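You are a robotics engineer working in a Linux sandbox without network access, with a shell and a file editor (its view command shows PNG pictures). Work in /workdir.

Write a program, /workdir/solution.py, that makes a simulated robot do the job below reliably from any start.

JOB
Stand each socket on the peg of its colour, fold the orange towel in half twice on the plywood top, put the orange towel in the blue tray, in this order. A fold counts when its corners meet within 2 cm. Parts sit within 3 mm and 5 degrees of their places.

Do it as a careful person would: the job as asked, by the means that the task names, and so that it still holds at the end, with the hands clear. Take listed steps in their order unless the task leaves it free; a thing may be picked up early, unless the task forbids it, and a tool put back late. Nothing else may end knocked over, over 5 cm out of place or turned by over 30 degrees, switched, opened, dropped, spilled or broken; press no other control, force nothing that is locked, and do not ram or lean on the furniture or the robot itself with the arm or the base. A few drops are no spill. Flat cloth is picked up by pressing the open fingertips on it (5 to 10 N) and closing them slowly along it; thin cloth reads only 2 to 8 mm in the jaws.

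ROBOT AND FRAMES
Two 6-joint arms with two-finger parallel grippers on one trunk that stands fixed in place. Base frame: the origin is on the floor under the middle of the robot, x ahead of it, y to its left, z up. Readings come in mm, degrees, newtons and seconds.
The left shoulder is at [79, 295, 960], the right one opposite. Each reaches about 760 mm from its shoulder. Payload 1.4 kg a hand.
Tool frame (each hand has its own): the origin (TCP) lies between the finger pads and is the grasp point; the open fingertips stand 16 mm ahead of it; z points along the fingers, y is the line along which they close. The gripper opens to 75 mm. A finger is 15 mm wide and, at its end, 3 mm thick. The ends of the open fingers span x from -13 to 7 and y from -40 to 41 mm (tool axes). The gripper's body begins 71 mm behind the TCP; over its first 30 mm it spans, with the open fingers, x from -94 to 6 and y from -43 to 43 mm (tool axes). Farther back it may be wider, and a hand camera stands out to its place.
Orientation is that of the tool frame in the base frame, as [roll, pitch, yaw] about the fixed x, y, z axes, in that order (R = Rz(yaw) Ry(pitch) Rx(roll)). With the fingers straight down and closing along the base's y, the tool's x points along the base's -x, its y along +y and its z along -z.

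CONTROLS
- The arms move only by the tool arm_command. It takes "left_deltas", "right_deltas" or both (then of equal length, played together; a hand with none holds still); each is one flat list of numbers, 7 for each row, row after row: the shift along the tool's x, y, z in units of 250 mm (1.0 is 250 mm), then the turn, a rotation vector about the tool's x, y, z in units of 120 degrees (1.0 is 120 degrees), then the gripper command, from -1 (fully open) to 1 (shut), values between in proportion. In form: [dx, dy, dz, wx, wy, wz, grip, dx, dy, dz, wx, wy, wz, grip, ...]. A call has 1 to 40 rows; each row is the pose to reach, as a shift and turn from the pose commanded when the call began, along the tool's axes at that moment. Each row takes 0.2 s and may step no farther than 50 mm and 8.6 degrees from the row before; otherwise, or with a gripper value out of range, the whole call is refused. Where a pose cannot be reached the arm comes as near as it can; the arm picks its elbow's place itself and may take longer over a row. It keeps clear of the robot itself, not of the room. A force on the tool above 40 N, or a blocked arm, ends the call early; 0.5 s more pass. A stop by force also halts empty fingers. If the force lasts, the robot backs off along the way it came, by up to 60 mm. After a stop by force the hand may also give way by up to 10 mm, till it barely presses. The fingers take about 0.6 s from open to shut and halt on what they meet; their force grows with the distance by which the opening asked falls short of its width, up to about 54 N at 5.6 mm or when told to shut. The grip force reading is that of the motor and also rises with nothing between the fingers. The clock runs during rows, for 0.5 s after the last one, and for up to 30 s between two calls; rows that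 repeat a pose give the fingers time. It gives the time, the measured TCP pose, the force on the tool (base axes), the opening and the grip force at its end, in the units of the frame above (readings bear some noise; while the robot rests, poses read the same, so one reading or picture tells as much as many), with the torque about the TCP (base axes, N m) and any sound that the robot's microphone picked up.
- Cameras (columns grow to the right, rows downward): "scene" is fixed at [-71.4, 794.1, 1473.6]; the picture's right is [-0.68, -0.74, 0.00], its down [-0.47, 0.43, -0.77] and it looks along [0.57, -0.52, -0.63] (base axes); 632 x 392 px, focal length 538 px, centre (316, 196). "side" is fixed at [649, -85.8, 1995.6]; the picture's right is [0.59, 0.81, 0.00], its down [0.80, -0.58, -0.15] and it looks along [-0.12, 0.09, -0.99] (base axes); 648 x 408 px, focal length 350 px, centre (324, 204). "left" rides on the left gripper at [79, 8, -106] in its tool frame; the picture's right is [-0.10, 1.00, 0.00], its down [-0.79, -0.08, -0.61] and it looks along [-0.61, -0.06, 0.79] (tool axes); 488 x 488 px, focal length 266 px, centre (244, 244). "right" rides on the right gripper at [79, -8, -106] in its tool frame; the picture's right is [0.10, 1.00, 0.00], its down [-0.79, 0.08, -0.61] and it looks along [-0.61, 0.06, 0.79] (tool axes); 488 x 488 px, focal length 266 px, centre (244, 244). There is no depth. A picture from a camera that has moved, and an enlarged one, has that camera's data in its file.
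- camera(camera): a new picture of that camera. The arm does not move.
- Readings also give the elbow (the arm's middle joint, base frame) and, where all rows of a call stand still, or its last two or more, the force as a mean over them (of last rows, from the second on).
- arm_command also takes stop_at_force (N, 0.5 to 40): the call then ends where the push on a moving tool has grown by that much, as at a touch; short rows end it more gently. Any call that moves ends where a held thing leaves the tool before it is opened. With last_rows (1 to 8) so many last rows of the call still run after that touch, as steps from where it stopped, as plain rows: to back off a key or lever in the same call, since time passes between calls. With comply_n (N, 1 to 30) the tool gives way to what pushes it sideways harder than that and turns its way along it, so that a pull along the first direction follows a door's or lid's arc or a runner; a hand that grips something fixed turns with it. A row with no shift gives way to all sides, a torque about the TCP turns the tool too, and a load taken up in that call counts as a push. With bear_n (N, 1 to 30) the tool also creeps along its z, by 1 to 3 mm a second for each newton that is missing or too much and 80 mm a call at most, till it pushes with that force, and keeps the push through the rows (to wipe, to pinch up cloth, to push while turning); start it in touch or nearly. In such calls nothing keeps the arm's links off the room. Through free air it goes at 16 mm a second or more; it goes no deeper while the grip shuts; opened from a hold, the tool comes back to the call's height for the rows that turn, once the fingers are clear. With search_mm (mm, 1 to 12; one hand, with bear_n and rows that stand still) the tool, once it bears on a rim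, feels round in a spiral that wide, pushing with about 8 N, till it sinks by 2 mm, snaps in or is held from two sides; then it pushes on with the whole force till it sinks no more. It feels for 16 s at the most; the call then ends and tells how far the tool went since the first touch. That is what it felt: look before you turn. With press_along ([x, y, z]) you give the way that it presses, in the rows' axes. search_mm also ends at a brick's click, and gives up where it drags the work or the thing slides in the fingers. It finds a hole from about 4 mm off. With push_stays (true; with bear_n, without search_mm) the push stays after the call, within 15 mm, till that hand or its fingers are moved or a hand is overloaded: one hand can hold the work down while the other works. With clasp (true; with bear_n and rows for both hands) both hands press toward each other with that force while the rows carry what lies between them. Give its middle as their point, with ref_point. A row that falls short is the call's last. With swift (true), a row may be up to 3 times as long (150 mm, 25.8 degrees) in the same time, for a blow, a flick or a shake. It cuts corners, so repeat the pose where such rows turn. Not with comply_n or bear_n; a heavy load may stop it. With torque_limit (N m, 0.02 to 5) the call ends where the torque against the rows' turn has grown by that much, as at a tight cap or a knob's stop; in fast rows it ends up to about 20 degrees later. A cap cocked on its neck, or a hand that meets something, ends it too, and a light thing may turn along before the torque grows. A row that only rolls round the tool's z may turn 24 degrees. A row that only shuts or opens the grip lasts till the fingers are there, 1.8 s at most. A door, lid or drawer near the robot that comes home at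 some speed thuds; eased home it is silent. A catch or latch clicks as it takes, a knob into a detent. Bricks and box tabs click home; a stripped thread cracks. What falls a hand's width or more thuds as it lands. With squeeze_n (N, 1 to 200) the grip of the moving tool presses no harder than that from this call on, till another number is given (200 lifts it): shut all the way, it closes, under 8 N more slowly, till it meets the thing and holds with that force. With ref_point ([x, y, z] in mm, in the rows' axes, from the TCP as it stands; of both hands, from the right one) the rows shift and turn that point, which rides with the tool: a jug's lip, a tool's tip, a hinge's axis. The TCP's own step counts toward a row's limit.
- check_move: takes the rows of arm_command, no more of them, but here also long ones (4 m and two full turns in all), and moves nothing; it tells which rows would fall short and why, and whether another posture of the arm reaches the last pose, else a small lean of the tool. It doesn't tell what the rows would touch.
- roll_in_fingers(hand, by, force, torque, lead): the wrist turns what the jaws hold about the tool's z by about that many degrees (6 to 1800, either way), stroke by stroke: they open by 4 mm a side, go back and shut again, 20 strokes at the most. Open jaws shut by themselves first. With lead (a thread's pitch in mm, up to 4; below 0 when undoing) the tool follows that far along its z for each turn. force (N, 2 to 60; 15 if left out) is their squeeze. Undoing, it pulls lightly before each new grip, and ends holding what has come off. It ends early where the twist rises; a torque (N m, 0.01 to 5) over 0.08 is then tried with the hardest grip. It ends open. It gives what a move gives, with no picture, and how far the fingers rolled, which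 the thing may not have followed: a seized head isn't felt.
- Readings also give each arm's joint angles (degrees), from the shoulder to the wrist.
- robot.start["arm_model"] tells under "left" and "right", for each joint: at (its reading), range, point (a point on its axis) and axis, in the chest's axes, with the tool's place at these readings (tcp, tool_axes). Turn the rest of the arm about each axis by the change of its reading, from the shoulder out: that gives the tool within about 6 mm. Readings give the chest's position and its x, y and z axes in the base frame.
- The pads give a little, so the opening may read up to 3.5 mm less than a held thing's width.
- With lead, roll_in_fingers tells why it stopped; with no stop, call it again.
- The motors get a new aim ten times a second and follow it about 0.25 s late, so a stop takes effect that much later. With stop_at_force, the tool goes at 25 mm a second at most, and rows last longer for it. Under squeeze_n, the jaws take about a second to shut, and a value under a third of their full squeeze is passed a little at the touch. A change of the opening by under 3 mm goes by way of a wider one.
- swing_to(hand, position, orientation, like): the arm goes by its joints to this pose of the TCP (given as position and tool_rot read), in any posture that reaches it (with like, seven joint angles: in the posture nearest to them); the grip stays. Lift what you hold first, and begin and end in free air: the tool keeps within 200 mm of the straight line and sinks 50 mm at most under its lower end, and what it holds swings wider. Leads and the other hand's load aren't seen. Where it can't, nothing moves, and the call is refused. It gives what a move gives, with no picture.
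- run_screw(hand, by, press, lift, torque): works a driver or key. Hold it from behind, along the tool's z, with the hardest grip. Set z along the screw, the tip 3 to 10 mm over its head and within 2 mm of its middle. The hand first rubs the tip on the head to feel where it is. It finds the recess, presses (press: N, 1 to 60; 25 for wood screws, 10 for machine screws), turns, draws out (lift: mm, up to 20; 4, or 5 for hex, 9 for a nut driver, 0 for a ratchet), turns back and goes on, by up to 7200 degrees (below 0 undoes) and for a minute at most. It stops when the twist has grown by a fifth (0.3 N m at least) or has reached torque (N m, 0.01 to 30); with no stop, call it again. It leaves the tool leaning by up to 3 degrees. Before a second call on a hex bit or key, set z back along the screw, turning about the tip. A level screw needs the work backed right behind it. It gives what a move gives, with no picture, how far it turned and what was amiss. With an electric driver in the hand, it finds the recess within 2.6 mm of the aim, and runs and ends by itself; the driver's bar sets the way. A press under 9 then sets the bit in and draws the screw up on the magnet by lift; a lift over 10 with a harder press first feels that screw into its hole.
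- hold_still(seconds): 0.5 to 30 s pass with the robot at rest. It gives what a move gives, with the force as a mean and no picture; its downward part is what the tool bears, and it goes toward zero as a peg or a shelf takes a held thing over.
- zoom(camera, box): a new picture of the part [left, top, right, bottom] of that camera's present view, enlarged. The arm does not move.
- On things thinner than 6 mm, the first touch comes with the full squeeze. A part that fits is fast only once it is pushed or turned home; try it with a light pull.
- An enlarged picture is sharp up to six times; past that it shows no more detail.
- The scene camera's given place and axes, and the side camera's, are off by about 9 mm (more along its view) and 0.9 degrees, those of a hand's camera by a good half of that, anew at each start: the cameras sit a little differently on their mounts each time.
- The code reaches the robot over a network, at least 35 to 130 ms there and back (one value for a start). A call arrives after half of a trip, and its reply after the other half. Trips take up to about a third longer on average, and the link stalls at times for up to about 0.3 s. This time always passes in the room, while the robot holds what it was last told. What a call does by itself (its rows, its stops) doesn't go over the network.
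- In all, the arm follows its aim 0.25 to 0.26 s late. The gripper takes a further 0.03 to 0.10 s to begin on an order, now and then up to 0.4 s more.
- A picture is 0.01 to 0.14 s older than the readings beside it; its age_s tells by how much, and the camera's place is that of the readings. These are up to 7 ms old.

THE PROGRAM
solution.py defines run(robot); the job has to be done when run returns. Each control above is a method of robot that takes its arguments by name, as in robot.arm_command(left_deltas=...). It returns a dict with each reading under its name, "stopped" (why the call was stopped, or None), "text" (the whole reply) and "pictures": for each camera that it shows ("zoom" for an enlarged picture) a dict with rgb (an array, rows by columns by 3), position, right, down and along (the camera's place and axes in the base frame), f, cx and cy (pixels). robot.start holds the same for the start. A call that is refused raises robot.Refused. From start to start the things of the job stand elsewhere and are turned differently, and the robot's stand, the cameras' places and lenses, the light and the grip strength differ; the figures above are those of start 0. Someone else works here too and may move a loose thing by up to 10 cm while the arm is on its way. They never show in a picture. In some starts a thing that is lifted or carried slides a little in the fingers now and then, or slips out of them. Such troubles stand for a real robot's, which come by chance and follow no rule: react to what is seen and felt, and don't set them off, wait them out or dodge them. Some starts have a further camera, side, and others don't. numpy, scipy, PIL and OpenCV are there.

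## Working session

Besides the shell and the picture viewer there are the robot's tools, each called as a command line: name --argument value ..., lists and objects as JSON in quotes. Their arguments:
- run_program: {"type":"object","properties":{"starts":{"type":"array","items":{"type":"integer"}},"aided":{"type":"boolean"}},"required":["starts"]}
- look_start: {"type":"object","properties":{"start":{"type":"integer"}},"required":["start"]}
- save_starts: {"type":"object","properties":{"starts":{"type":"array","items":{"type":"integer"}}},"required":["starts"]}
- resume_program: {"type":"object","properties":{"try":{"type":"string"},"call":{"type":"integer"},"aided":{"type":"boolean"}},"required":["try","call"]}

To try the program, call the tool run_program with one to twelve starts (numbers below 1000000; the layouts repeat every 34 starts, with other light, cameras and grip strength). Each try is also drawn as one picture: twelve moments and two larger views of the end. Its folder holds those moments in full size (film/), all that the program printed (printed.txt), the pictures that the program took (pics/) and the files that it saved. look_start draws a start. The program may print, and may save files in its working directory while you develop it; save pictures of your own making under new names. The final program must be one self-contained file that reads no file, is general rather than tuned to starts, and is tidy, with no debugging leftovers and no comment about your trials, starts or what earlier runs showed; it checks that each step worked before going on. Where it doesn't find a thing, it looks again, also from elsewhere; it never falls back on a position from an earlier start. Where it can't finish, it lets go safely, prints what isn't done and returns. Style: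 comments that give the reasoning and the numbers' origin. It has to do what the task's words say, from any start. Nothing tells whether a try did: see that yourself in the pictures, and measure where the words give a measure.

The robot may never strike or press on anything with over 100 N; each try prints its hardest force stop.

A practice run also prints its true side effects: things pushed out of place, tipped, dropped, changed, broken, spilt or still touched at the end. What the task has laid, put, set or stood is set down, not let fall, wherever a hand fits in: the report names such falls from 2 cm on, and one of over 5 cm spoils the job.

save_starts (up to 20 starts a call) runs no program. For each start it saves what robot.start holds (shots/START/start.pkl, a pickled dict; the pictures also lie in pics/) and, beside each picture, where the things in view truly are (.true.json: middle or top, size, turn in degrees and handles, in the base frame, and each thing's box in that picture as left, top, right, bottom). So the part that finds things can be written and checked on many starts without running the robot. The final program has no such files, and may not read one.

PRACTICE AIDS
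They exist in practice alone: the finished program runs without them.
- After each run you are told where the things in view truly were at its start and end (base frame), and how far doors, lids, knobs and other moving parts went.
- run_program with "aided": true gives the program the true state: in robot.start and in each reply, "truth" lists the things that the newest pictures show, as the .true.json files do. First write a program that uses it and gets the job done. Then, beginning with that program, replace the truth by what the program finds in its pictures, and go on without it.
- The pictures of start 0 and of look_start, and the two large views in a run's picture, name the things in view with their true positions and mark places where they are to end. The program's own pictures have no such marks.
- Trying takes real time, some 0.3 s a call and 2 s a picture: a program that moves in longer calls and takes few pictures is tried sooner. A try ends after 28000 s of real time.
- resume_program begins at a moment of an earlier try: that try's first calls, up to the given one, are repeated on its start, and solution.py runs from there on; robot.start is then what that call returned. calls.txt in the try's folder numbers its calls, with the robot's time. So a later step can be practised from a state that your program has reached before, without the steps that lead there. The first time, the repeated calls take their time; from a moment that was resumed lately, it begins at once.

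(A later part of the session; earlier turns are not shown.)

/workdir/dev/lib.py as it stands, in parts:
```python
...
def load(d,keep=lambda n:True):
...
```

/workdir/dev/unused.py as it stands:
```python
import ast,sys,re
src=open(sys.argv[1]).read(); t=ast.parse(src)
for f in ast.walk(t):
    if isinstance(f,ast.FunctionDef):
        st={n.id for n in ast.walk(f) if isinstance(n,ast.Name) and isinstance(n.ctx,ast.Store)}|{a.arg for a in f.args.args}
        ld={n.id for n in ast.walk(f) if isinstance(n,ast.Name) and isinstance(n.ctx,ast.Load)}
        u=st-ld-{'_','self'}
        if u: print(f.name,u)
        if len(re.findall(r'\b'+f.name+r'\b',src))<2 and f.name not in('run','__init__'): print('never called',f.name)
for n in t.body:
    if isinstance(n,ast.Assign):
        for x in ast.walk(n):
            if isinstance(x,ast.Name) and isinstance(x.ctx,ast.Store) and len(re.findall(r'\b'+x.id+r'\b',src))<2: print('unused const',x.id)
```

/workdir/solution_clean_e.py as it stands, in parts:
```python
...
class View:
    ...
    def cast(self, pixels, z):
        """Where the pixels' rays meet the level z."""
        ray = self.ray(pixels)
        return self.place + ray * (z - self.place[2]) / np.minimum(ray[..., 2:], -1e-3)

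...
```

```bash
cd /workdir && timeout 500 python dev/cast.py 2>/dev/null; cat > dev/b2.py <<'E'
import pickle,numpy as np,colorsys,warnings
warnings.simplefilter('ignore')
R=pickle.load(open('/tmp/cast.pkl','rb'))
rows=[]
for r in R:
    for cam in 'left','right':
        if cam in r:
            A=r[cam][0]
            t=A[:,0]; w=A[:,1]
            if np.isfinite(t).any():
                k=np.nanargmax(t[:,0]); 
                rows.append((t[k,0],t[k,1],t[k,2],360*colorsys.rgb_to_hsv(*t[k])[0],np.nanmax(w[:,0]),r['n'],cam))
rows.sort(reverse=True)
print(len(rows))
for r in rows[:15]: print(np.round(r[:5]),r[5:])
print([ (np.round(r[:5]),r[5:]) for r in rows if r[5]==270])
print(np.percentile([r[0] for r in rows],[0,1,5,25,50,75,95,99,100]))
print(np.percentile([r[3] for r in rows],[0,1,5,25,50,75,95,99,100]))
print(np.percentile([r[1] for r in rows],[0,1,5,25,50,75,95,99,100]))
E
python dev/b2.py
```

```text
237 2
464
[255. 139.  82.  20. 245.] (215, 'right')
[255. 176. 132.  22. 255.] (235, 'left')
[254. 163. 114.  21. 240.] (162, 'left')
[254. 152. 105.  19. 175.] (290, 'left')
[254. 157.  96.  23. 221.] (227, 'right')
[254. 145.  92.  20. 206.] (53, 'right')
[254. 153.  98.  21. 193.] (204, 'left')
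[254. 146.  99.  18. 181.] (147, 'left')
[254. 148. 105.  17. 186.] (300, 'left')
[254. 136.  84.  18. 226.] (287, 'left')
[253. 131.  73.  19. 210.] (106, 'right')
[253. 139.  85.  19. 216.] (282, 'right')
[253. 141.  89.  19. 234.] (111, 'right')
[253. 143.  84.  21. 205.] (32, 'right')
[252. 145.  98.  18. 193.] (217, 'left')
[(array([215., 118.,  76.,  18., 190.]), (270, 'left'))]
[140.47880554 158.79863098 173.79407654 190.21983337 204.83082581
 221.25624847 245.72251892 254.21193954 254.70664978]
[14.14521286 15.03675001 16.09885501 17.26090997 18.02769495 18.60715023
 19.61172095 20.99710707 23.17123889]
[ 71.11694336  84.44477982  92.56700516 104.68034172 113.29090881
 122.61233139 139.28028793 152.48071686 176.39724731]
```

```bash
cd /workdir && bash dev/final.sh && python dev/unused.py solution.py; cp solution.py solution_clean_f.py; diff solution_clean_e.py solution.py; cat src/h_sockets.py | grep -v '#D$'
```

```text
 1826 12100 92684 solution.py
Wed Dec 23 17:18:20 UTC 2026
1708,1709c1708,1709
<         # Laying the top half 6 mm too far raises the fold's foot enough for a finger to get under.
<         hand = {arm: (target[arm] + ((spot - corner) @ ahead + 1) * ahead + (6 - 37) * left, axes)}
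---
>         # The top half is laid 3 mm too far, since a grip at the fold can only draw it back.
>         hand = {arm: (target[arm] + ((spot - corner) @ ahead + 1) * ahead + (3 - 37) * left, axes)}
# ---------------------------------------------------------------- setting the sockets

GRIP_HEIGHT = 33        # of the TCP over a socket's foot: the pads then cover its upper half
# Where to look for loose sockets, from the rail's middle, and from how far: first in front
# of it, then round about, then more closely.
SURVEY = ((-115, -80, 330), (-115, 160, 330), (-220, 40, 330), (-130, 320, 330), (-130, -240, 330),
          (0, 130, 300), (0, -110, 300), (-50, 0, 230), (-140, 110, 230), (-140, -60, 230))
CARRY = 47              # a carried socket clears the loose ones, and falls no farther if it slips
SPARE = np.array([8, 0, 5])             # room kept toward the robot's body for the arm's errors
# The hand's parts that dip when it leans (tool frame): the body's edges and the camera.
HAND = np.array([[-94, y, z] for y in (-60, -20, 20, 60) for z in (-71, -115)] + [[95, 0, -106]])
# Leans before and after standing a socket up, with its top away from the hand (1) or toward it.
SWINGS = ((1, (-27, 42)), (-1, (38, -31)))
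UPRIGHT, FALLEN, FLIPPED = range(3)


def anchor(view, rail):
    """Correct a view's camera by the labels that it shows.

    A label is sought where it should be, and failing that at a patch of its colour nearby.
    """
    labels = {}
    for k, guess in [*enumerate(rail.labels), *label_spots(view)]:
        if labels.get(k) is None and length(guess - rail.labels[k]) < 18 and view.shows(view.project(guess)):
            labels[k] = label_middle(view, guess, rail.axes)
    labels = {k: pixel for k, pixel in labels.items() if pixel is not None}
    if labels:
        def pose(v):
            place, axes = view.arm.camera(view.joints + v[:6], view.way)
            return place + v[6:], axes

        def misfit(v):
            return (view.project(rail.labels[list(labels)], pose(v)) - list(labels.values())).ravel()
        fit = np.zeros(9)
        spread = np.repeat([.15, .7], [6, 3])           # of the joints and the camera's place
        for scale in (60, 5, .6):       # a label counts as good to 0.6 px, an outlier ever less
            fit = robust_fit(misfit, fit, lambda v: v / spread * .6 / scale, scale, 2)
        view.place, view.axes = pose(fit)


class Sockets:
    """Takes the sockets from the table to their pegs."""

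    def __init__(self, rig, arm, rail):
        self.rig, self.arm, self.rail = rig, arm, rail
        self.loose = {}                 # colour index: the point of the table under the socket
        self.posture, self.seated = {}, set()
        self.doubted = []               # (index, posture, point) that a close look did not bear out
        self.used = []                  # (index, heading) at which a fallen socket was laid down
        self.foot = self.axis = None    # of the socket in the hand, in the tool's frame

    def missing(self):
        return [index for index in range(len(COLOURS)) if index not in self.seated]

    def doubt(self, index):
        self.doubted.append((index, self.posture[index], self.loose[index]))

    def finds(self, view, middle):
        """What may be missing sockets in a view: colour index, posture, point and score."""
        seated = self.rail.pegs[list(self.seated)]
        for posture in UPRIGHT, FLIPPED:
            standing = standing_sockets(view, middle, (160, 190), seated, posture == FLIPPED)
            for index, (foot, score) in standing.items():
                raised = view.cast(view.project(foot + HEIGHT * Z), RAIL_TOP + HEIGHT) - HEIGHT * Z
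                # From afar an upright socket can pass for a flipped one, so that is a last resort.
                yield (index, posture, raised if self.rail.covers(raised) else foot,
                       score * (.29 if posture == FLIPPED else 1))
        for index in self.missing():
            foot, axis, score = lying_socket(view, index, middle, 180, self.rail)
            if score > .3:
                yield index, FALLEN, foot + HEIGHT / 2 * axis - RADIUS[index] * Z, score

    def survey(self, wanted):
        """Find the loose sockets anew, looking farther afield until the wanted one shows."""
        self.loose, self.posture, scores = {}, {}, dict.fromkeys(self.missing(), 0)
        for number, (x, y, distance) in enumerate(SURVEY):
            middle = self.rail.spot(x, y)
            view = self.rig.look_at(self.arm, middle, distance, 10, above=18)
            for index, posture, spot, score in self.finds(view, middle):
                score *= .25 ** sum(other[:2] == (index, posture) and length(spot - other[2]) < 15
                                    for other in self.doubted)
                if score > scores.get(index, np.inf):
                    self.loose[index], self.posture[index], scores[index] = spot, posture, score
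            if number and scores[wanted] >= .3:
                break

    def grasp_axes(self, index, attempt):
        """A hand direction that suits the socket and its peg and keeps off the neighbours.

        A lean of 25 degrees lets the camera see under the held socket and reaches far pegs.
        Each attempt prefers another side, in case the light hid the socket's edges.
        """
        arm, foot, peg = self.arm, self.loose[index], self.rail.pegs[index]

        def crowding(axes):
            fingers = foot + np.outer([1, -1], axes[:, 1]) * (RADIUS[index] + 10)
            return -min([12] + [length((fingers - other)[:, :2]).min() - RADIUS[k]
                                for k, other in self.loose.items() if k != index])
        for lean in (25, 30, 18, 35, 10, 2, 40, -6):
            if arm.reaches(peg + GRIP_HEIGHT * Z, hand_axes(bearing(peg - arm.base), lean)):
                options = [hand_axes(bearing(foot - arm.base) + swing, lean)
                           for swing in np.roll((0, 20, -20, 40, -40), -(attempt % 3))]
                for axes in sorted(options, key=crowding)[:2]:
                    if self.rig.can_reach(arm, foot + GRIP_HEIGHT * Z - SPARE, axes):
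                        return axes
        raise Trouble(f"the {COLOURS[index]} socket is out of reach")

    def pick(self, index, axes):
        """Grasp a standing socket. Tells whether the hand holds it."""
        rig, arm, guess = self.rig, self.arm, self.loose[index]
        arm.grip = grip_for(2 * RADIUS[index] + 14)
        rig.move(arm, guess + 76 * Z, axes)
        view = rig.look(arm, guess + 22 * Z, 2)
        found = standing_sockets(view, guess, (18, 18))
        if index not in found:
            return False
        foot, _, agree = fit_socket(view, index, found[index][0], Z, [3, 3, .5, .5, .5, .01])
        if agree < .4:
            return False
        self.loose[index] = foot
        place = foot + GRIP_HEIGHT * Z + 1.5 * axes[:, 0]
        rig.settle(arm, place + 28 * Z, axes, 2.2)
        rig.move(arm, place, axes, 9)
        rig.open_to({arm: 0}, 2)
        place, axes = arm.pose()
        self.foot, self.axis = axes.T @ (foot - place) * [1, 0, 1], axes.T @ Z
        return self.holds(index)

    def holds(self, index):
        return abs(self.arm.width - 2 * RADIUS[index] + 1) < 4

    def upright_lean(self):
        """The hand's lean at which the held socket is upright."""
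        return np.degrees(np.arctan2(-self.axis[0], -self.axis[2]))

    def see_held(self, index):
        """Measure the held socket against the hand and against the rail, in one picture.
        Gives how far it is from sitting on its peg."""
        (place, axes), peg = self.arm.pose(), self.rail.pegs[index]
        view = self.rig.look(self.arm, peg + 14 * Z, 2)
        foot, axis = place + axes @ self.foot, axes @ self.axis
        best = fit_socket(view, index, foot, axis, [3, 2, 3, 3, 3, .01])
        if best[2] < .65:               # it has slid or swung between the pads
            for swing in (0, -10, 10, -20, 20, -30, 30):
                swung = turn(swing * axes[:, 1])
                for slide in (0, 3, 6, 9, 12, -3):
                    fit = fit_socket(view, index, place + swung @ (foot - place) - slide * Z,
                                     swung @ axis, [3, 2, 3, 6, 6, .01])
                    best = max(best, fit, key=lambda f: f[2])
        if best[2] > .45:
            foot, axis, _ = best
        in_view = view.axes.T @ (foot - view.place)
        anchor(view, self.rail)
        over = view.place + view.axes @ in_view - peg
        self.foot, self.axis = axes.T @ (foot - place), axes.T @ axis
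        return over

    def set_down(self, index):
        """Carry the held socket to its peg and lower it. Tells whether it went all the way."""
        rig, arm, peg = self.rig, self.arm, self.rail.pegs[index]
        start, axes = arm.pose()
        x, y, _ = (start - self.rail.pegs[3]) @ self.rail.axes
        path = [(start + 12 * Z, axes), (start + CARRY * Z, axes)]
        axes = turn((bearing(peg - arm.base) - heading_of(axes)) * Z) @ axes
        place = at_height(peg, PEG_TOP + 7) - axes @ self.foot
        # Seated sockets stand higher, so pass in front of them and come in squarely.
        way = [self.rail.spot(-60, y)] * int(x > -60) + [self.rail.spot(-60, PEG_Y[index]), place]
        rig.follow({arm: path + [(at_height(spot, start[2] + CARRY), axes) for spot in way] + [(place, axes)]}, 20)
        # The labels, all in one row, tell least about x; so after misses it feels fore and aft.
        for aside in 0, 0, 0, 2.5, -2.5, 0:
            if not self.holds(index):
                break
            rig.settle(arm, place, axes, 2)
            over = self.see_held(index) + aside * X
            if self.upright_lean() > 46:        # the camera would come down on the loose sockets
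                break
            place, axes = arm.pose()
            seat = place + axes @ self.foot - over
            tilt = np.degrees(np.cross(axes @ self.axis, Z))
            axes = turn(tilt * (length(tilt) > 2)) @ axes
            place = seat + (PEG_TOP + 7 - RAIL_TOP) * Z - axes @ self.foot
            if length(tilt) > 5 or length(over[:2]) > 6:
                continue
            if length(tilt) > 2 or length(over[:2]) > .9:
                rig.settle(arm, place, axes, 1.2)
            # A socket that meets the peg's top skids forward, so err a little on the near side.
            rig.move(arm, seat - axes @ self.foot - [.3, 0, 2], axes, 4, False)
            short = (arm.pose()[0] + axes @ self.foot - seat)[2]
            if short < 4:
                return True
            rig.move(arm, place + 3 * Z, axes, 8)
        return False

    def let_go(self, index):
        """Open just enough to clear the socket, as its neighbours are close, and rise."""
        place, axes = self.arm.pose()
        self.rig.open_to({self.arm: 2 * RADIUS[index] + 6}, 2)
        self.rig.move(self.arm, at_height(place, max(place[2], TABLE + 92)), axes, 15)

    def put_back(self, index, grasp):
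        """Stand the held socket where it came from. If it has swung, the hand leans away from
        its `grasp` to right it, as far as there is room."""
        arm, (place, axes) = self.arm, self.arm.pose()
        righted = hand_axes(heading_of(grasp), np.clip(self.upright_lean(), -6, 42))
        for share in 1, .7, .4, 0:
            there = turn(share * turn_vector(righted @ grasp.T)) @ grasp
            goal = self.loose[index] - there @ self.foot
            if self.rig.can_reach(arm, goal - SPARE, there):
                break
        way = (place, axes), (self.rail.spot(-60, PEG_Y[index]), axes), (goal, there)
        self.rig.follow({arm: [(at_height(spot, goal[2] + CARRY), frame) for spot, frame in way]}, 20)
        self.rig.move(arm, goal - Z, there, 8, False)

    def is_seated(self, index, view):
        anchor(view, self.rail)
        peg = self.rail.pegs[index]
        foot, axis, agree = fit_socket(view, index, peg, Z, [3, 3, .5, 2, 2, .01])
        return agree > .5 and length(foot - peg) < 3.5 and axis[2] > np.cos(np.radians(5))

    def has_room(self, index, place, axes):
        """Whether the hand can take this low pose without touching the rail or a socket."""
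        hand = place + HAND @ axes.T
        hand = hand[hand[:, 2] < RAIL_TOP + HEIGHT + 15]
        others = [*self.rail.pegs, *(spot for k, spot in self.loose.items() if k != index)]
        return (all((length((hand - other)[:, :2]) > 45).all() for other in others)
                and ((hand - self.rail.pegs[3]) @ self.rail.axes[:, 0] < 0).all()     # the leaflet is behind
                and abs(wrap(heading_of(axes) - bearing(place - self.arm.base))) < 102     # the wrist's roll
                and self.arm.reaches(place + CARRY * Z, axes, 1)
                and self.rig.can_reach(self.arm, place, axes))

    def free_place(self, index, heading, leans):
        """A bare spot in front of the rail, and a heading at which the hand can lean so there.

        A socket comes to lie up to 10 mm and 8 degrees off, so room to spare is preferred.
        """
        spots = [self.rail.spot(x, y) for x in (-110, -140, -170) for y in range(-100, 161, 40)]
        spots = [spot for spot in spots if all(length(spot - other) > 60 or k == index
                                               for k, other in self.loose.items())]
        options = [(spot, way) for spot in spots for way in range(-90, 91, 15)]
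        options.sort(key=lambda o: length(o[0] - self.loose[index]) + abs(o[1] - heading)
                     + 100 * self.used.count((index, o[1])))
        for spares in ((12, 8), (12, -8), (-8, 0)), ((0, 0),):
            for spot, way in options:
                if all(self.has_room(index, spot + [mm, 0, 20], hand_axes(way + angle, lean))
                       for lean in sorted(leans) for mm, angle in spares):
                    self.used.append((index, way))
                    return spot, way
        raise Trouble(f"there is no room to stand the {COLOURS[index]} socket up")

    def shift(self, index, first, second):
        """Grasp a socket in one pose of the hand and let go of it in another."""
        rig, arm = self.rig, self.arm

        def above(place, axes):
            return tip_pose(arm, place + 85 * Z, hand_axes(heading_of(axes), 5))
        arm.grip = grip_for(2 * RADIUS[index] + 18)
        rig.follow({arm: [above(*first), (first[0] + CARRY * Z, first[1])]})
        rig.settle(arm, first[0] + 40 * Z, first[1], 2.5)
        rig.move(arm, *first, 9, False)
        rig.open_to({arm: 0}, 2)
        # By way of the mean heading, since the wrist cannot turn round through the back.
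        halfway = (first[0] + second[0]) / 2, hand_axes((heading_of(first[1]) + heading_of(second[1])) / 2, 5)
        try:
            if arm.width > RADIUS[index]:
                rig.follow({arm: [(place + CARRY * Z, axes) for place, axes in (first, halfway, second)]}, 25)
            if arm.width > RADIUS[index]:
                rig.move(arm, *second, 6, False)
        finally:
            rig.open_to({arm: 2 * RADIUS[index] + 12}, 4)
            place, axes = arm.pose()
            rig.follow({arm: [(place + 20 * Z - 15 * axes[:, 2], axes), (place + CARRY * Z, axes),
                              above(place, axes)]}, 15)

    def swing(self, index, grasp, end, axis, lean):
        """Grasp a socket, swing the hand to `lean`, and set it down on the rim of that `end`."""
        place, axes = grasp
        spot, heading = self.free_place(index, heading_of(axes), [lean])
        swing = hand_axes(heading, lean) @ axes.T
        rim = RADIUS[index] * length((swing @ axis)[:2])
        self.shift(index, grasp, (spot + (rim - 1 + swing[2] @ (place - end)) * Z, swing @ axes))

    def stand_up(self, index):
        """Put a fallen socket back on its foot.

        The gripper's body and the camera leave the hand a swing of only 69 degrees over the
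        table. That does: from 21 degrees a socket rocks onto its foot, as it topples at 30.
        Where there is no room for the swing, or on the rail, whose labels confuse the view of
        it, the socket is laid somewhere else instead.
        """
        spot = self.loose[index]
        view = self.rig.look_at(self.arm, spot + 12 * Z, 230, -5, zoom=2)
        foot, axis, score = lying_socket(view, index, spot, 45, self.rail)
        if score < .25:
            return self.doubt(index)
        print(f"Setback: the {COLOURS[index]} socket lies on its side.")
        # Beside the rail a finger has no room, so it is made to roll the socket off as it shuts.
        for side in np.outer([1, -1], np.cross(axis, Z)):
            foot = foot - 5 * side * self.rail.covers(foot + 24 * axis + (RADIUS[index] + 12) * side)

        def grasp(sense, lean):         # the fingers reach 7 mm past the widest part
            axes = hand_axes(bearing(sense * axis), lean)
            return foot + 24 * axis + 9 * axes[:, 2] / axes[2, 2], axes
        for sense, leans in SWINGS:
            if foot[2] < RAIL_TOP + 8 and self.has_room(index, *grasp(sense, leans[0])):
                return self.swing(index, grasp(sense, leans[0]), foot, axis, leans[1])
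        for lean in 5, 25, -10, 38:
            for sense, leans in SWINGS:
                place, axes = grasp(sense, lean)
                if self.has_room(index, place, axes):
                    spot, heading = self.free_place(index, bearing(sense * axis), leans)
                    height = place[2] - foot[2] + RADIUS[index]
                    return self.shift(index, (place, axes), (spot + height * Z, hand_axes(heading, lean)))
        raise Trouble(f"the hand has no room at the fallen {COLOURS[index]} socket")

    def tip_over(self, index):
        """Lay a socket that stands on its head on its side, from where it can be stood up."""
        spot = self.loose[index]
        view = self.rig.look_at(self.arm, spot + 20 * Z, 200, 15, zoom=2)
        found = standing_sockets(view, spot, (25, 25), flipped=True)
        if index not in found or index in standing_sockets(view, spot, (25, 25)):
            return self.doubt(index)
        print(f"Setback: the {COLOURS[index]} socket stands on its head.")
        head = found[index][0]
        for heading in sorted(range(-90, 91, 15), key=abs):
            for before, after in (38, -22), (-20, 40):
                grasp = head + 28 * Z, hand_axes(heading, before)
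                if self.has_room(index, *grasp):
                    return self.swing(index, grasp, head, Z, after)
        raise Trouble(f"the hand has no room at the flipped {COLOURS[index]} socket")

    def bring(self, index, attempt):
        """Take an upright socket to its peg. Tells whether it is then seen to sit there."""
        peg = self.rail.pegs[index]
        if length(self.loose[index] - peg) < 12 and self.is_seated(index, self.look_at_peg(index)):
            return True
        grasp = self.grasp_axes(index, attempt)
        held, placed = self.pick(index, grasp), False
        try:
            placed = held and self.set_down(index)
        finally:
            if not held:
                self.doubt(index)
            elif not self.holds(index):
                print(f"Setback: the {COLOURS[index]} socket has slipped from the fingers.")
            elif not placed:
                self.put_back(index, grasp)
            self.let_go(index)
        return (length(self.arm.pose()[0] - peg) < 100
                and self.is_seated(index, self.rig.look(self.arm, peg + 14 * Z, 2)))

    def seat(self, index, may_turn):
        """Work at one socket, looking afresh after each step, until it sits on its peg."""
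        for attempt in range(6 if may_turn else 3):
            if attempt or index not in self.loose:
                self.survey(index)
            posture = self.posture.get(index)
            if posture == UPRIGHT:
                if self.bring(index, attempt):
                    self.seated.add(index)
                    del self.loose[index]
                    return
            elif posture == FALLEN and may_turn:
                self.stand_up(index)
            elif posture == FLIPPED and may_turn:
                self.tip_over(index)
            else:
                return

    def look_at_peg(self, index):
        return self.rig.look_at(self.arm, self.rail.pegs[index] + 14 * Z, 220, 15, zoom=1.5)

    def check(self):
        """Look along the rail and note anew which sockets are on their pegs."""
        self.seated = set()
        for index in (1, 4, 6, 0, 2, 3, 5):
            if index not in self.seated:
                view = self.look_at_peg(index)
                self.seated |= {k for k in self.missing() if abs(k - index) < 2 and self.is_seated(k, view)}

    def run(self):
        for sweep in range(4):
            for index in self.missing():        # smallest first, as on the leaflet
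                try:
                    self.seat(index, sweep > 0)     # fallen ones wait until the table is clear
                except Trouble as trouble:
                    print(f"Setback: {trouble}.")
            self.check()
            if not self.missing():
                return
        raise Trouble("not on their pegs: " + ", ".join(COLOURS[index] for index in self.missing()))
```

run_program --starts '[345,346,347,348,349,350,351,352,353,354,355,356]' --aided false

```text
start 345: the program ran to its end; ended at 470 s after 295 calls; force stops 0; side effects: none; picture: runs/083_start345/film.png
truly, at the start (base frame, mm): orange banded socket middle [442.0, 241.0, 754.0], turned 121.0 degrees; purple banded socket middle [446.0, 399.0, 754.0], turned -100.0 degrees; yellow banded socket middle [395.0, 208.0, 754.0], turned -178.0 degrees; green banded socket middle [574.0, 497.0, 754.0], turned 84.0 degrees; blue banded socket middle [449.0, 168.0, 754.0], turned 169.0 degrees; red banded socket middle [382.0, 436.0, 754.0], turned -177.0 degrees; white banded socket middle [443.0, 499.0, 754.0], turned 2.0 degrees; orange towel middle [530.0, -35.0, 736.0], its own corners [[350.0, 129.0, 736.0], [395.0, -238.0, 736.0], [710.0, -200.0, 736.0], [664.0, 167.0, 736.0]], 99% lying open; plywood top top [580.0, -20.0, 735.0], turned -90.0 degrees; blue tray top [564.0, -414.0, 739.0], turned -75.0 degrees; socket set leaflet middle [716.0, 392.0, 868.0], turned -91.0 degrees
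truly, at the end (base frame, mm): orange banded socket middle [554.0, 429.0, 766.0], turned 146.0 degrees; purple banded socket middle [553.0, 395.0, 766.0], turned -102.0 degrees; yellow banded socket middle [553.0, 359.0, 766.0], turned -155.0 degrees; green banded socket middle [554.0, 323.0, 766.0], turned 76.0 degrees; blue banded socket middle [554.0, 284.0, 766.0], turned -173.0 degrees; red banded socket middle [554.0, 245.0, 766.0], turned 155.0 degrees; white banded socket middle [553.0, 202.0, 766.0], turned -36.0 degrees; orange towel middle [562.0, -419.0, 744.0], its own corners [[630.0, -330.0, 741.0], [632.0, -328.0, 743.0], [632.0, -330.0, 745.0], [625.0, -312.0, 740.0]], 26% lying open; plywood top top [580.0, -20.0, 735.0], turned -90.0 degrees; blue tray top [564.0, -414.0, 739.0], turned -75.0 degrees; blue tray middle [564.0, -414.0, 750.0], turned -75.0 degrees
The job is done.

start 346: the program ran to its end; ended at 448 s after 276 calls; force stops 0; side effects: none; picture: runs/083_start346/film.png
truly, at the start (base frame, mm): orange banded socket middle [476.0, 207.0, 754.0], turned 57.0 degrees; purple banded socket middle [467.0, 310.0, 754.0], turned -86.0 degrees; yellow banded socket middle [485.0, 259.0, 754.0], turned 163.0 degrees; green banded socket middle [551.0, 442.0, 754.0], turned 42.0 degrees; blue banded socket middle [402.0, 256.0, 754.0], turned -127.0 degrees; red banded socket middle [530.0, 131.0, 754.0], turned 172.0 degrees; white banded socket middle [433.0, 120.0, 754.0], turned 86.0 degrees; orange towel middle [580.0, -85.0, 736.0], its own corners [[400.0, 79.0, 736.0], [445.0, -288.0, 736.0], [760.0, -250.0, 736.0], [714.0, 117.0, 736.0]], 99% lying open; plywood top top [630.0, -70.0, 735.0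], turned -90.0 degrees; blue tray top [539.0, -454.0, 739.0], turned -90.0 degrees
truly, at the end (base frame, mm): orange banded socket middle [603.0, 379.0, 766.0], turned 80.0 degrees; purple banded socket middle [604.0, 344.0, 766.0], turned -82.0 degrees; yellow banded socket middle [605.0, 309.0, 766.0], turned 170.0 degrees; green banded socket middle [604.0, 272.0, 766.0], turned 23.0 degrees; blue banded socket middle [604.0, 234.0, 766.0], turned -125.0 degrees; red banded socket middle [605.0, 194.0, 766.0], turned -174.0 degrees; white banded socket middle [604.0, 152.0, 766.0], turned 93.0 degrees; orange towel middle [541.0, -468.0, 743.0], its own corners [[626.0, -391.0, 741.0], [627.0, -384.0, 742.0], [626.0, -387.0, 744.0], [629.0, -395.0, 740.0]], 26% lying open; plywood top top [630.0, -70.0, 735.0], turned -90.0 degrees; blue tray top [539.0, -454.0, 739.0], turned -90.0 degrees; blue tray middle [539.0, -454.0, 750.0], turned -90.0 degrees
The job is done.

start 347: the program ran to its end; ended at 387 s after 250 calls; force stops 0; side effects: none; picture: runs/083_start347/film.png
truly, at the start (base frame, mm): orange banded socket middle [367.0, 231.0, 754.0], turned -172.0 degrees; purple banded socket middle [397.0, 293.0, 754.0], turned -173.0 degrees; yellow banded socket middle [439.0, 382.0, 754.0], turned 86.0 degrees; green banded socket middle [494.0, 339.0, 754.0], turned -60.0 degrees; blue banded socket middle [416.0, 119.0, 754.0], turned -133.0 degrees; red banded socket middle [466.0, 200.0, 754.0], turned -31.0 degrees; white banded socket middle [499.0, 432.0, 754.0], turned 178.0 degrees; orange towel middle [530.0, -135.0, 736.0], its own corners [[350.0, 29.0, 736.0], [394.0, -338.0, 736.0], [710.0, -300.0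, 736.0], [664.0, 67.0, 736.0]], 99% lying open; plywood top top [580.0, -120.0, 735.0], turned -90.0 degrees; blue tray top [545.0, -523.0, 739.0], turned -106.0 degrees
truly, at the end (base frame, mm): orange banded socket middle [554.0, 328.0, 766.0], turned -157.0 degrees; purple banded socket middle [554.0, 295.0, 766.0], turned -173.0 degrees; yellow banded socket middle [553.0, 259.0, 766.0], turned 68.0 degrees; green banded socket middle [554.0, 223.0, 766.0], turned -73.0 degrees; blue banded socket middle [555.0, 184.0, 766.0], turned -117.0 degrees; red banded socket middle [554.0, 145.0, 766.0], turned -29.0 degrees; white banded socket middle [554.0, 102.0, 766.0], turned 139.0 degrees; orange towel middle [547.0, -524.0, 743.0], its own corners [[651.0, -470.0, 742.0], [653.0, -470.0, 743.0], [651.0, -471.0, 745.0], [650.0, -473.0, 740.0]], 26% lying open; plywood top top [580.0, -120.0, 735.0], turned -90.0 degrees; blue tray top [545.0, -523.0, 739.0], turned -106.0 degrees; blue tray middle [545.0, -523.0, 750.0], turned -106.0 degrees; socket set leaflet middle [692.0, 292.0, 868.0], turned -91.0 degrees
The job is done.

start 348: the program ran to its end; ended at 393 s after 248 calls; force stops 0; side effects: none; picture: runs/083_start348/film.png
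truly, at the start (base frame, mm): orange banded socket middle [468.0, 206.0, 754.0], turned 117.0 degrees; purple banded socket middle [366.0, 360.0, 754.0], turned 102.0 degrees; yellow banded socket middle [374.0, 275.0, 754.0], turned -30.0 degrees; green banded socket middle [470.0, 267.0, 754.0], turned -86.0 degrees; blue banded socket middle [414.0, 361.0, 754.0], turned -172.0 degrees; red banded socket middle [475.0, 484.0, 754.0], turned -53.0 degrees; white banded socket middle [414.0, 189.0, 754.0], turned -178.0 degrees; orange towel middle [530.0, -35.0, 736.0], its own corners [[350.0, 129.0, 736.0], [395.0, -238.0, 736.0], [710.0, -200.0, 736.0], [664.0, 167.0, 736.0]], 99% lying open; plywood top top [580.0, -20.0, 735.0], turned -90.0 degrees; blue tray top [635.0, -409.0, 739.0], turned -102.0 degrees
truly, at the end (base frame, mm): orange banded socket middle [554.0, 428.0, 766.0], turned 150.0 degrees; purple banded socket middle [555.0, 394.0, 766.0], turned 102.0 degrees; yellow banded socket middle [554.0, 359.0, 766.0], turned -26.0 degrees; green banded socket middle [554.0, 321.0, 766.0], turned -78.0 degrees; blue banded socket middle [554.0, 284.0, 766.0], turned 176.0 degrees; red banded socket middle [554.0, 245.0, 766.0], turned -80.0 degrees; white banded socket middle [555.0, 202.0, 766.0], turned -172.0 degrees; orange towel middle [626.0, -412.0, 743.0], its own corners [[728.0, -356.0, 741.0], [731.0, -357.0, 742.0], [729.0, -358.0, 744.0], [730.0, -361.0, 740.0]], 26% lying open; plywood top top [580.0, -20.0, 735.0], turned -90.0 degrees; blue tray top [635.0, -410.0, 739.0], turned -102.0 degrees; blue tray middle [635.0, -410.0, 750.0], turned -102.0 degrees
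The job is done.

start 349: the program ran to its end; ended at 479 s after 296 calls; force stops 0; side effects: none; picture: runs/083_start349/film.png
truly, at the start (base frame, mm): orange banded socket middle [365.0, 467.0, 754.0], turned 93.0 degrees; purple banded socket middle [314.0, 493.0, 754.0], turned -8.0 degrees; yellow banded socket middle [301.0, 263.0, 754.0], turned 93.0 degrees; green banded socket middle [419.0, 459.0, 754.0], turned 21.0 degrees; blue banded socket middle [416.0, 274.0, 754.0], turned 31.0 degrees; red banded socket middle [313.0, 361.0, 754.0], turned 26.0 degrees; white banded socket middle [350.0, 581.0, 754.0], turned -56.0 degrees; orange towel middle [480.0, 65.0, 736.0], its own corners [[300.0, 229.0, 736.0], [345.0, -138.0, 736.0], [660.0, -100.0, 736.0], [614.0, 267.0, 736.0]], 99% lying open; plywood top top [530.0, 80.0, 735.0], turned -90.0 degrees; blue tray top [501.0, -339.0, 739.0], turned -64.0 degrees; socket set leaflet middle [684.0, 485.0, 868.0], turned -90.0 degrees
truly, at the end (base frame, mm): orange banded socket middle [504.0, 529.0, 766.0], turned 92.0 degrees; purple banded socket middle [504.0, 495.0, 766.0], turned -30.0 degrees; yellow banded socket middle [505.0, 459.0, 766.0], turned 124.0 degrees; green banded socket middle [504.0, 422.0, 766.0], turned 12.0 degrees; blue banded socket middle [504.0, 385.0, 766.0], turned 48.0 degrees; red banded socket middle [504.0, 345.0, 766.0], turned 20.0 degrees; white banded socket middle [504.0, 302.0, 766.0], turned -100.0 degrees; orange towel middle [487.0, -349.0, 743.0], its own corners [[518.0, -242.0, 741.0], [521.0, -232.0, 741.0], [522.0, -235.0, 743.0], [523.0, -242.0, 740.0]], 27% lying open; plywood top top [530.0, 80.0, 735.0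], turned -90.0 degrees; blue tray top [501.0, -339.0, 739.0], turned -64.0 degrees; blue tray middle [501.0, -339.0, 750.0], turned -64.0 degrees
The job is done.

start 350: the program ran to its end; ended at 387 s after 250 calls; force stops 0; side effects: none; picture: runs/083_start350/film.png
truly, at the start (base frame, mm): orange banded socket middle [400.0, 396.0, 754.0], turned 91.0 degrees; purple banded socket middle [472.0, 356.0, 754.0], turned 7.0 degrees; yellow banded socket middle [467.0, 302.0, 754.0], turned 168.0 degrees; green banded socket middle [496.0, 251.0, 754.0], turned -159.0 degrees; blue banded socket middle [421.0, 354.0, 754.0], turned 10.0 degrees; red banded socket middle [355.0, 494.0, 754.0], turned 67.0 degrees; white banded socket middle [556.0, 492.0, 754.0], turned -85.0 degrees; orange towel middle [530.0, -35.0, 736.0], its own corners [[350.0, 129.0, 736.0], [395.0, -238.0, 736.0], [710.0, -200.0, 736.0], [664.0, 167.0, 736.0]], 99% lying open; plywood top top [580.0, -20.0, 735.0], turned -90.0 degrees; blue tray top [536.0, -414.0, 739.0], turned -92.0 degrees
truly, at the end (base frame, mm): orange banded socket middle [554.0, 428.0, 766.0], turned 87.0 degrees; purple banded socket middle [554.0, 395.0, 766.0], turned 10.0 degrees; yellow banded socket middle [553.0, 359.0, 766.0], turned 175.0 degrees; green banded socket middle [554.0, 322.0, 766.0], turned -148.0 degrees; blue banded socket middle [553.0, 283.0, 766.0], turned -1.0 degrees; red banded socket middle [555.0, 245.0, 766.0], turned 28.0 degrees; white banded socket middle [554.0, 202.0, 766.0], turned -118.0 degrees; orange towel middle [534.0, -419.0, 743.0], its own corners [[616.0, -338.0, 741.0], [616.0, -334.0, 742.0], [614.0, -334.0, 744.0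], [618.0, -341.0, 740.0]], 26% lying open; plywood top top [580.0, -20.0, 735.0], turned -90.0 degrees; blue tray top [536.0, -414.0, 739.0], turned -92.0 degrees; blue tray middle [536.0, -414.0, 750.0], turned -92.0 degrees
The job is done.

start 351: the program ran to its end; ended at 364 s after 255 calls; force stops 0; side effects: none; picture: runs/083_start351/film.png
truly, at the start (base frame, mm): orange banded socket middle [264.0, 437.0, 754.0], turned -132.0 degrees; purple banded socket middle [367.0, 566.0, 754.0], turned 80.0 degrees; yellow banded socket middle [350.0, 451.0, 754.0], turned -91.0 degrees; green banded socket middle [311.0, 475.0, 754.0], turned 173.0 degrees; blue banded socket middle [291.0, 226.0, 754.0], turned 66.0 degrees; red banded socket middle [343.0, 384.0, 754.0], turned 127.0 degrees; white banded socket middle [350.0, 245.0, 754.0], turned 53.0 degrees; orange towel middle [430.0, 15.0, 736.0], its own corners [[250.0, 179.0, 736.0], [295.0, -188.0, 736.0], [610.0, -150.0, 736.0], [564.0, 217.0, 736.0]], 99% lying open; plywood top top [480.0, 30.0, 735.0], turned -90.0 degrees; blue tray top [409.0, -361.0, 739.0], turned -92.0 degrees; socket set leaflet middle [624.0, 443.0, 868.0], turned -91.0 degrees; blue tray middle [409.0, -361.0, 750.0], turned -92.0 degrees
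truly, at the end (base frame, mm): orange banded socket middle [454.0, 480.0, 766.0], turned -156.0 degrees; purple banded socket middle [454.0, 445.0, 766.0], turned 58.0 degrees; yellow banded socket middle [454.0, 408.0, 766.0], turned -102.0 degrees; green banded socket middle [454.0, 373.0, 766.0], turned 152.0 degrees; blue banded socket middle [454.0, 335.0, 766.0], turned 88.0 degrees; red banded socket middle [454.0, 295.0, 766.0], turned 109.0 degrees; white banded socket middle [453.0, 252.0, 766.0], turned 57.0 degrees; orange towel middle [399.0, -362.0, 743.0], its own corners [[475.0, -274.0, 741.0], [478.0, -272.0, 742.0], [477.0, -274.0, 746.0], [476.0, -277.0, 740.0]], 26% lying open; plywood top top [480.0, 30.0, 735.0], turned -90.0 degrees; blue tray top [409.0, -361.0, 739.0], turned -92.0 degrees; blue tray middle [409.0, -361.0, 750.0], turned -92.0 degrees; socket set leaflet middle [624.0, 443.0, 868.0], turned -91.0 degrees
The job is done.

start 352: the program ran to its end; ended at 372 s after 239 calls; force stops 0; side effects: none; picture: runs/083_start352/film.png
truly, at the start (base frame, mm): orange banded socket middle [371.0, 387.0, 754.0], turned 134.0 degrees; purple banded socket middle [487.0, 313.0, 754.0], turned 173.0 degrees; yellow banded socket middle [390.0, 483.0, 754.0], turned 108.0 degrees; green banded socket middle [440.0, 357.0, 754.0], turned -110.0 degrees; blue banded socket middle [425.0, 417.0, 754.0], turned 152.0 degrees; red banded socket middle [396.0, 276.0, 754.0], turned -91.0 degrees; white banded socket middle [395.0, 178.0, 754.0], turned 176.0 degrees; orange towel middle [530.0, -35.0, 736.0], its own corners [[350.0, 129.0, 736.0], [395.0, -238.0, 736.0], [710.0, -200.0, 736.0], [664.0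, 167.0, 736.0]], 99% lying open; plywood top top [580.0, -20.0, 735.0], turned -90.0 degrees; blue tray top [628.0, -422.0, 739.0], turned -109.0 degrees
truly, at the end (base frame, mm): orange banded socket middle [555.0, 429.0, 766.0], turned 133.0 degrees; purple banded socket middle [554.0, 394.0, 766.0], turned -177.0 degrees; yellow banded socket middle [554.0, 359.0, 766.0], turned 85.0 degrees; green banded socket middle [554.0, 321.0, 766.0], turned -114.0 degrees; blue banded socket middle [554.0, 285.0, 766.0], turned 133.0 degrees; red banded socket middle [554.0, 245.0, 766.0], turned -86.0 degrees; white banded socket middle [554.0, 202.0, 766.0], turned -175.0 degrees; orange towel middle [626.0, -421.0, 743.0], its own corners [[737.0, -387.0, 741.0], [739.0, -385.0, 742.0], [737.0, -384.0, 744.0], [736.0, -391.0, 740.0]], 26% lying open; plywood top top [580.0, -20.0, 735.0], turned -90.0 degrees; blue tray top [628.0, -422.0, 739.0], turned -109.0 degrees; blue tray middle [628.0, -422.0, 750.0], turned -109.0 degrees
The job is done.

start 353: the program ran to its end; ended at 459 s after 293 calls; force stops 0; side effects: none; picture: runs/083_start353/film.png
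truly, at the start (base frame, mm): orange banded socket middle [316.0, 132.0, 754.0], turned -158.0 degrees; purple banded socket middle [464.0, 455.0, 754.0], turned -102.0 degrees; yellow banded socket middle [396.0, 67.0, 754.0], turned 172.0 degrees; green banded socket middle [347.0, 277.0, 754.0], turned -147.0 degrees; blue banded socket middle [299.0, 283.0, 754.0], turned 110.0 degrees; red banded socket middle [345.0, 206.0, 754.0], turned -124.0 degrees; white banded socket middle [416.0, 125.0, 754.0], turned 115.0 degrees; orange towel middle [480.0, -135.0, 736.0], its own corners [[300.0, 29.0, 736.0], [344.0, -338.0, 736.0], [660.0, -300.0, 736.0], [614.0, 67.0, 736.0]], 99% lying open; plywood top top [530.0, -120.0, 735.0], turned -90.0 degrees; blue tray top [463.0, -527.0, 739.0], turned -103.0 degrees
truly, at the end (base frame, mm): orange banded socket middle [503.0, 328.0, 766.0], turned -120.0 degrees; purple banded socket middle [504.0, 294.0, 766.0], turned -124.0 degrees; yellow banded socket middle [503.0, 258.0, 766.0], turned -158.0 degrees; green banded socket middle [503.0, 222.0, 766.0], turned -154.0 degrees; blue banded socket middle [504.0, 185.0, 766.0], turned 96.0 degrees; red banded socket middle [504.0, 144.0, 766.0], turned -124.0 degrees; white banded socket middle [505.0, 102.0, 766.0], turned 85.0 degrees; orange towel middle [459.0, -534.0, 744.0], its own corners [[553.0, -468.0, 741.0], [559.0, -469.0, 743.0], [558.0, -474.0, 746.0], [554.0, -470.0, 740.0]], 26% lying open; plywood top top [530.0, -120.0, 735.0], turned -90.0 degrees; blue tray top [463.0, -527.0, 739.0], turned -103.0 degrees; blue tray middle [463.0, -527.0, 750.0], turned -103.0 degrees; socket set leaflet middle [677.0, 285.0, 868.0], turned -90.0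 degrees
The job is done.

start 354: the program ran to its end; ended at 392 s after 238 calls; force stops 0; side effects: none; picture: runs/083_start354/film.png
truly, at the start (base frame, mm): orange banded socket middle [444.0, 333.0, 754.0], turned -75.0 degrees; purple banded socket middle [408.0, 106.0, 754.0], turned 89.0 degrees; yellow banded socket middle [469.0, 260.0, 754.0], turned 16.0 degrees; green banded socket middle [478.0, 411.0, 754.0], turned 109.0 degrees; blue banded socket middle [453.0, 165.0, 754.0], turned -161.0 degrees; red banded socket middle [384.0, 347.0, 754.0], turned 74.0 degrees; white banded socket middle [366.0, 176.0, 754.0], turned 76.0 degrees; orange towel middle [530.0, -85.0, 736.0], its own corners [[350.0, 79.0, 736.0], [395.0, -288.0, 736.0], [710.0, -250.0, 736.0], [664.0, 117.0, 736.0]], 99% lying open; plywood top top [580.0, -70.0, 735.0], turned -90.0 degrees; blue tray top [531.0, -452.0, 739.0], turned -84.0 degrees; socket set leaflet middle [734.0, 335.0, 868.0], turned -90.0 degrees
truly, at the end (base frame, mm): orange banded socket middle [554.0, 379.0, 766.0], turned -70.0 degrees; purple banded socket middle [555.0, 345.0, 766.0], turned 124.0 degrees; yellow banded socket middle [555.0, 310.0, 766.0], turned 23.0 degrees; green banded socket middle [553.0, 272.0, 766.0], turned 92.0 degrees; blue banded socket middle [554.0, 234.0, 766.0], turned -150.0 degrees; red banded socket middle [554.0, 195.0, 766.0], turned 57.0 degrees; white banded socket middle [554.0, 152.0, 766.0], turned 82.0 degrees; orange towel middle [530.0, -452.0, 743.0], its own corners [[599.0, -361.0, 741.0], [601.0, -356.0, 742.0], [602.0, -357.0, 747.0], [601.0, -362.0, 740.0]], 26% lying open; plywood top top [580.0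, -70.0, 735.0], turned -90.0 degrees; blue tray top [531.0, -452.0, 739.0], turned -84.0 degrees; blue tray middle [531.0, -452.0, 750.0], turned -84.0 degrees
The job is done.

start 355: the program ran to its end; ended at 442 s after 282 calls; force stops 0; side effects: none; picture: runs/083_start355/film.png
truly, at the start (base frame, mm): orange banded socket middle [375.0, 99.0, 754.0], turned 15.0 degrees; purple banded socket middle [406.0, 336.0, 754.0], turned 24.0 degrees; yellow banded socket middle [376.0, 149.0, 754.0], turned -79.0 degrees; green banded socket middle [432.0, 279.0, 754.0], turned 164.0 degrees; blue banded socket middle [473.0, 156.0, 754.0], turned -162.0 degrees; red banded socket middle [391.0, 218.0, 754.0], turned 33.0 degrees; white banded socket middle [440.0, 475.0, 754.0], turned -9.0 degrees; orange towel middle [530.0, -85.0, 736.0], its own corners [[350.0, 79.0, 736.0], [395.0, -288.0, 736.0], [710.0, -250.0, 736.0], [664.0, 117.0, 736.0]], 99% lying open; plywood top top [580.0, -70.0, 735.0], turned -90.0 degrees; blue tray top [484.0, -467.0, 739.0], turned -91.0 degrees
truly, at the end (base frame, mm): orange banded socket middle [554.0, 378.0, 766.0], turned 57.0 degrees; purple banded socket middle [554.0, 344.0, 766.0], turned 22.0 degrees; yellow banded socket middle [554.0, 309.0, 766.0], turned -53.0 degrees; green banded socket middle [554.0, 272.0, 766.0], turned 163.0 degrees; blue banded socket middle [554.0, 234.0, 766.0], turned -152.0 degrees; red banded socket middle [554.0, 194.0, 766.0], turned 5.0 degrees; white banded socket middle [553.0, 152.0, 766.0], turned -54.0 degrees; orange towel middle [480.0, -478.0, 743.0], its own corners [[557.0, -389.0, 741.0], [556.0, -388.0, 743.0], [554.0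, -388.0, 745.0], [558.0, -390.0, 740.0]], 25% lying open; plywood top top [580.0, -70.0, 735.0], turned -90.0 degrees; blue tray top [484.0, -467.0, 739.0], turned -91.0 degrees; blue tray middle [484.0, -467.0, 750.0], turned -91.0 degrees
The job is done.

start 356: the program ran to its end; ended at 420 s after 285 calls; force stops 0; side effects: none; picture: runs/083_start356/film.png
truly, at the start (base frame, mm): orange banded socket middle [403.0, 542.0, 754.0], turned 162.0 degrees; purple banded socket middle [349.0, 279.0, 754.0], turned -16.0 degrees; yellow banded socket middle [431.0, 261.0, 754.0], turned -140.0 degrees; green banded socket middle [397.0, 182.0, 754.0], turned -163.0 degrees; blue banded socket middle [371.0, 365.0, 754.0], turned -144.0 degrees; red banded socket middle [426.0, 435.0, 754.0], turned -36.0 degrees; white banded socket middle [471.0, 511.0, 754.0], turned -59.0 degrees; orange towel middle [480.0, -35.0, 736.0], its own corners [[300.0, 129.0, 736.0], [345.0, -238.0, 736.0], [660.0, -200.0, 736.0], [614.0, 167.0, 736.0]], 99% lying open; plywood top top [530.0, -20.0, 735.0], turned -90.0 degrees; blue tray top [516.0, -402.0, 739.0], turned -79.0 degrees
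truly, at the end (base frame, mm): orange banded socket middle [504.0, 429.0, 766.0], turned 143.0 degrees; purple banded socket middle [505.0, 394.0, 766.0], turned 1.0 degrees; yellow banded socket middle [504.0, 359.0, 766.0], turned -126.0 degrees; green banded socket middle [504.0, 322.0, 766.0], turned -166.0 degrees; blue banded socket middle [505.0, 283.0, 766.0], turned -159.0 degrees; red banded socket middle [504.0, 245.0, 766.0], turned -56.0 degrees; white banded socket middle [504.0, 202.0, 766.0], turned -98.0 degrees; orange towel middle [509.0, -409.0, 743.0], its own corners [[565.0, -308.0, 741.0], [567.0, -305.0, 743.0], [566.0, -306.0, 747.0], [572.0, -313.0, 740.0]], 26% lying open; plywood top top [530.0, -20.0, 735.0], turned -90.0 degrees; blue tray top [516.0, -402.0, 739.0], turned -79.0 degrees; blue tray middle [516.0, -402.0, 750.0], turned -79.0 degrees; socket set leaflet middle [653.0, 383.0, 868.0], turned -91.0 degrees
Setback: the green socket has slipped from the fingers.
Setback: the green socket lies on its side.
The job is done.
```

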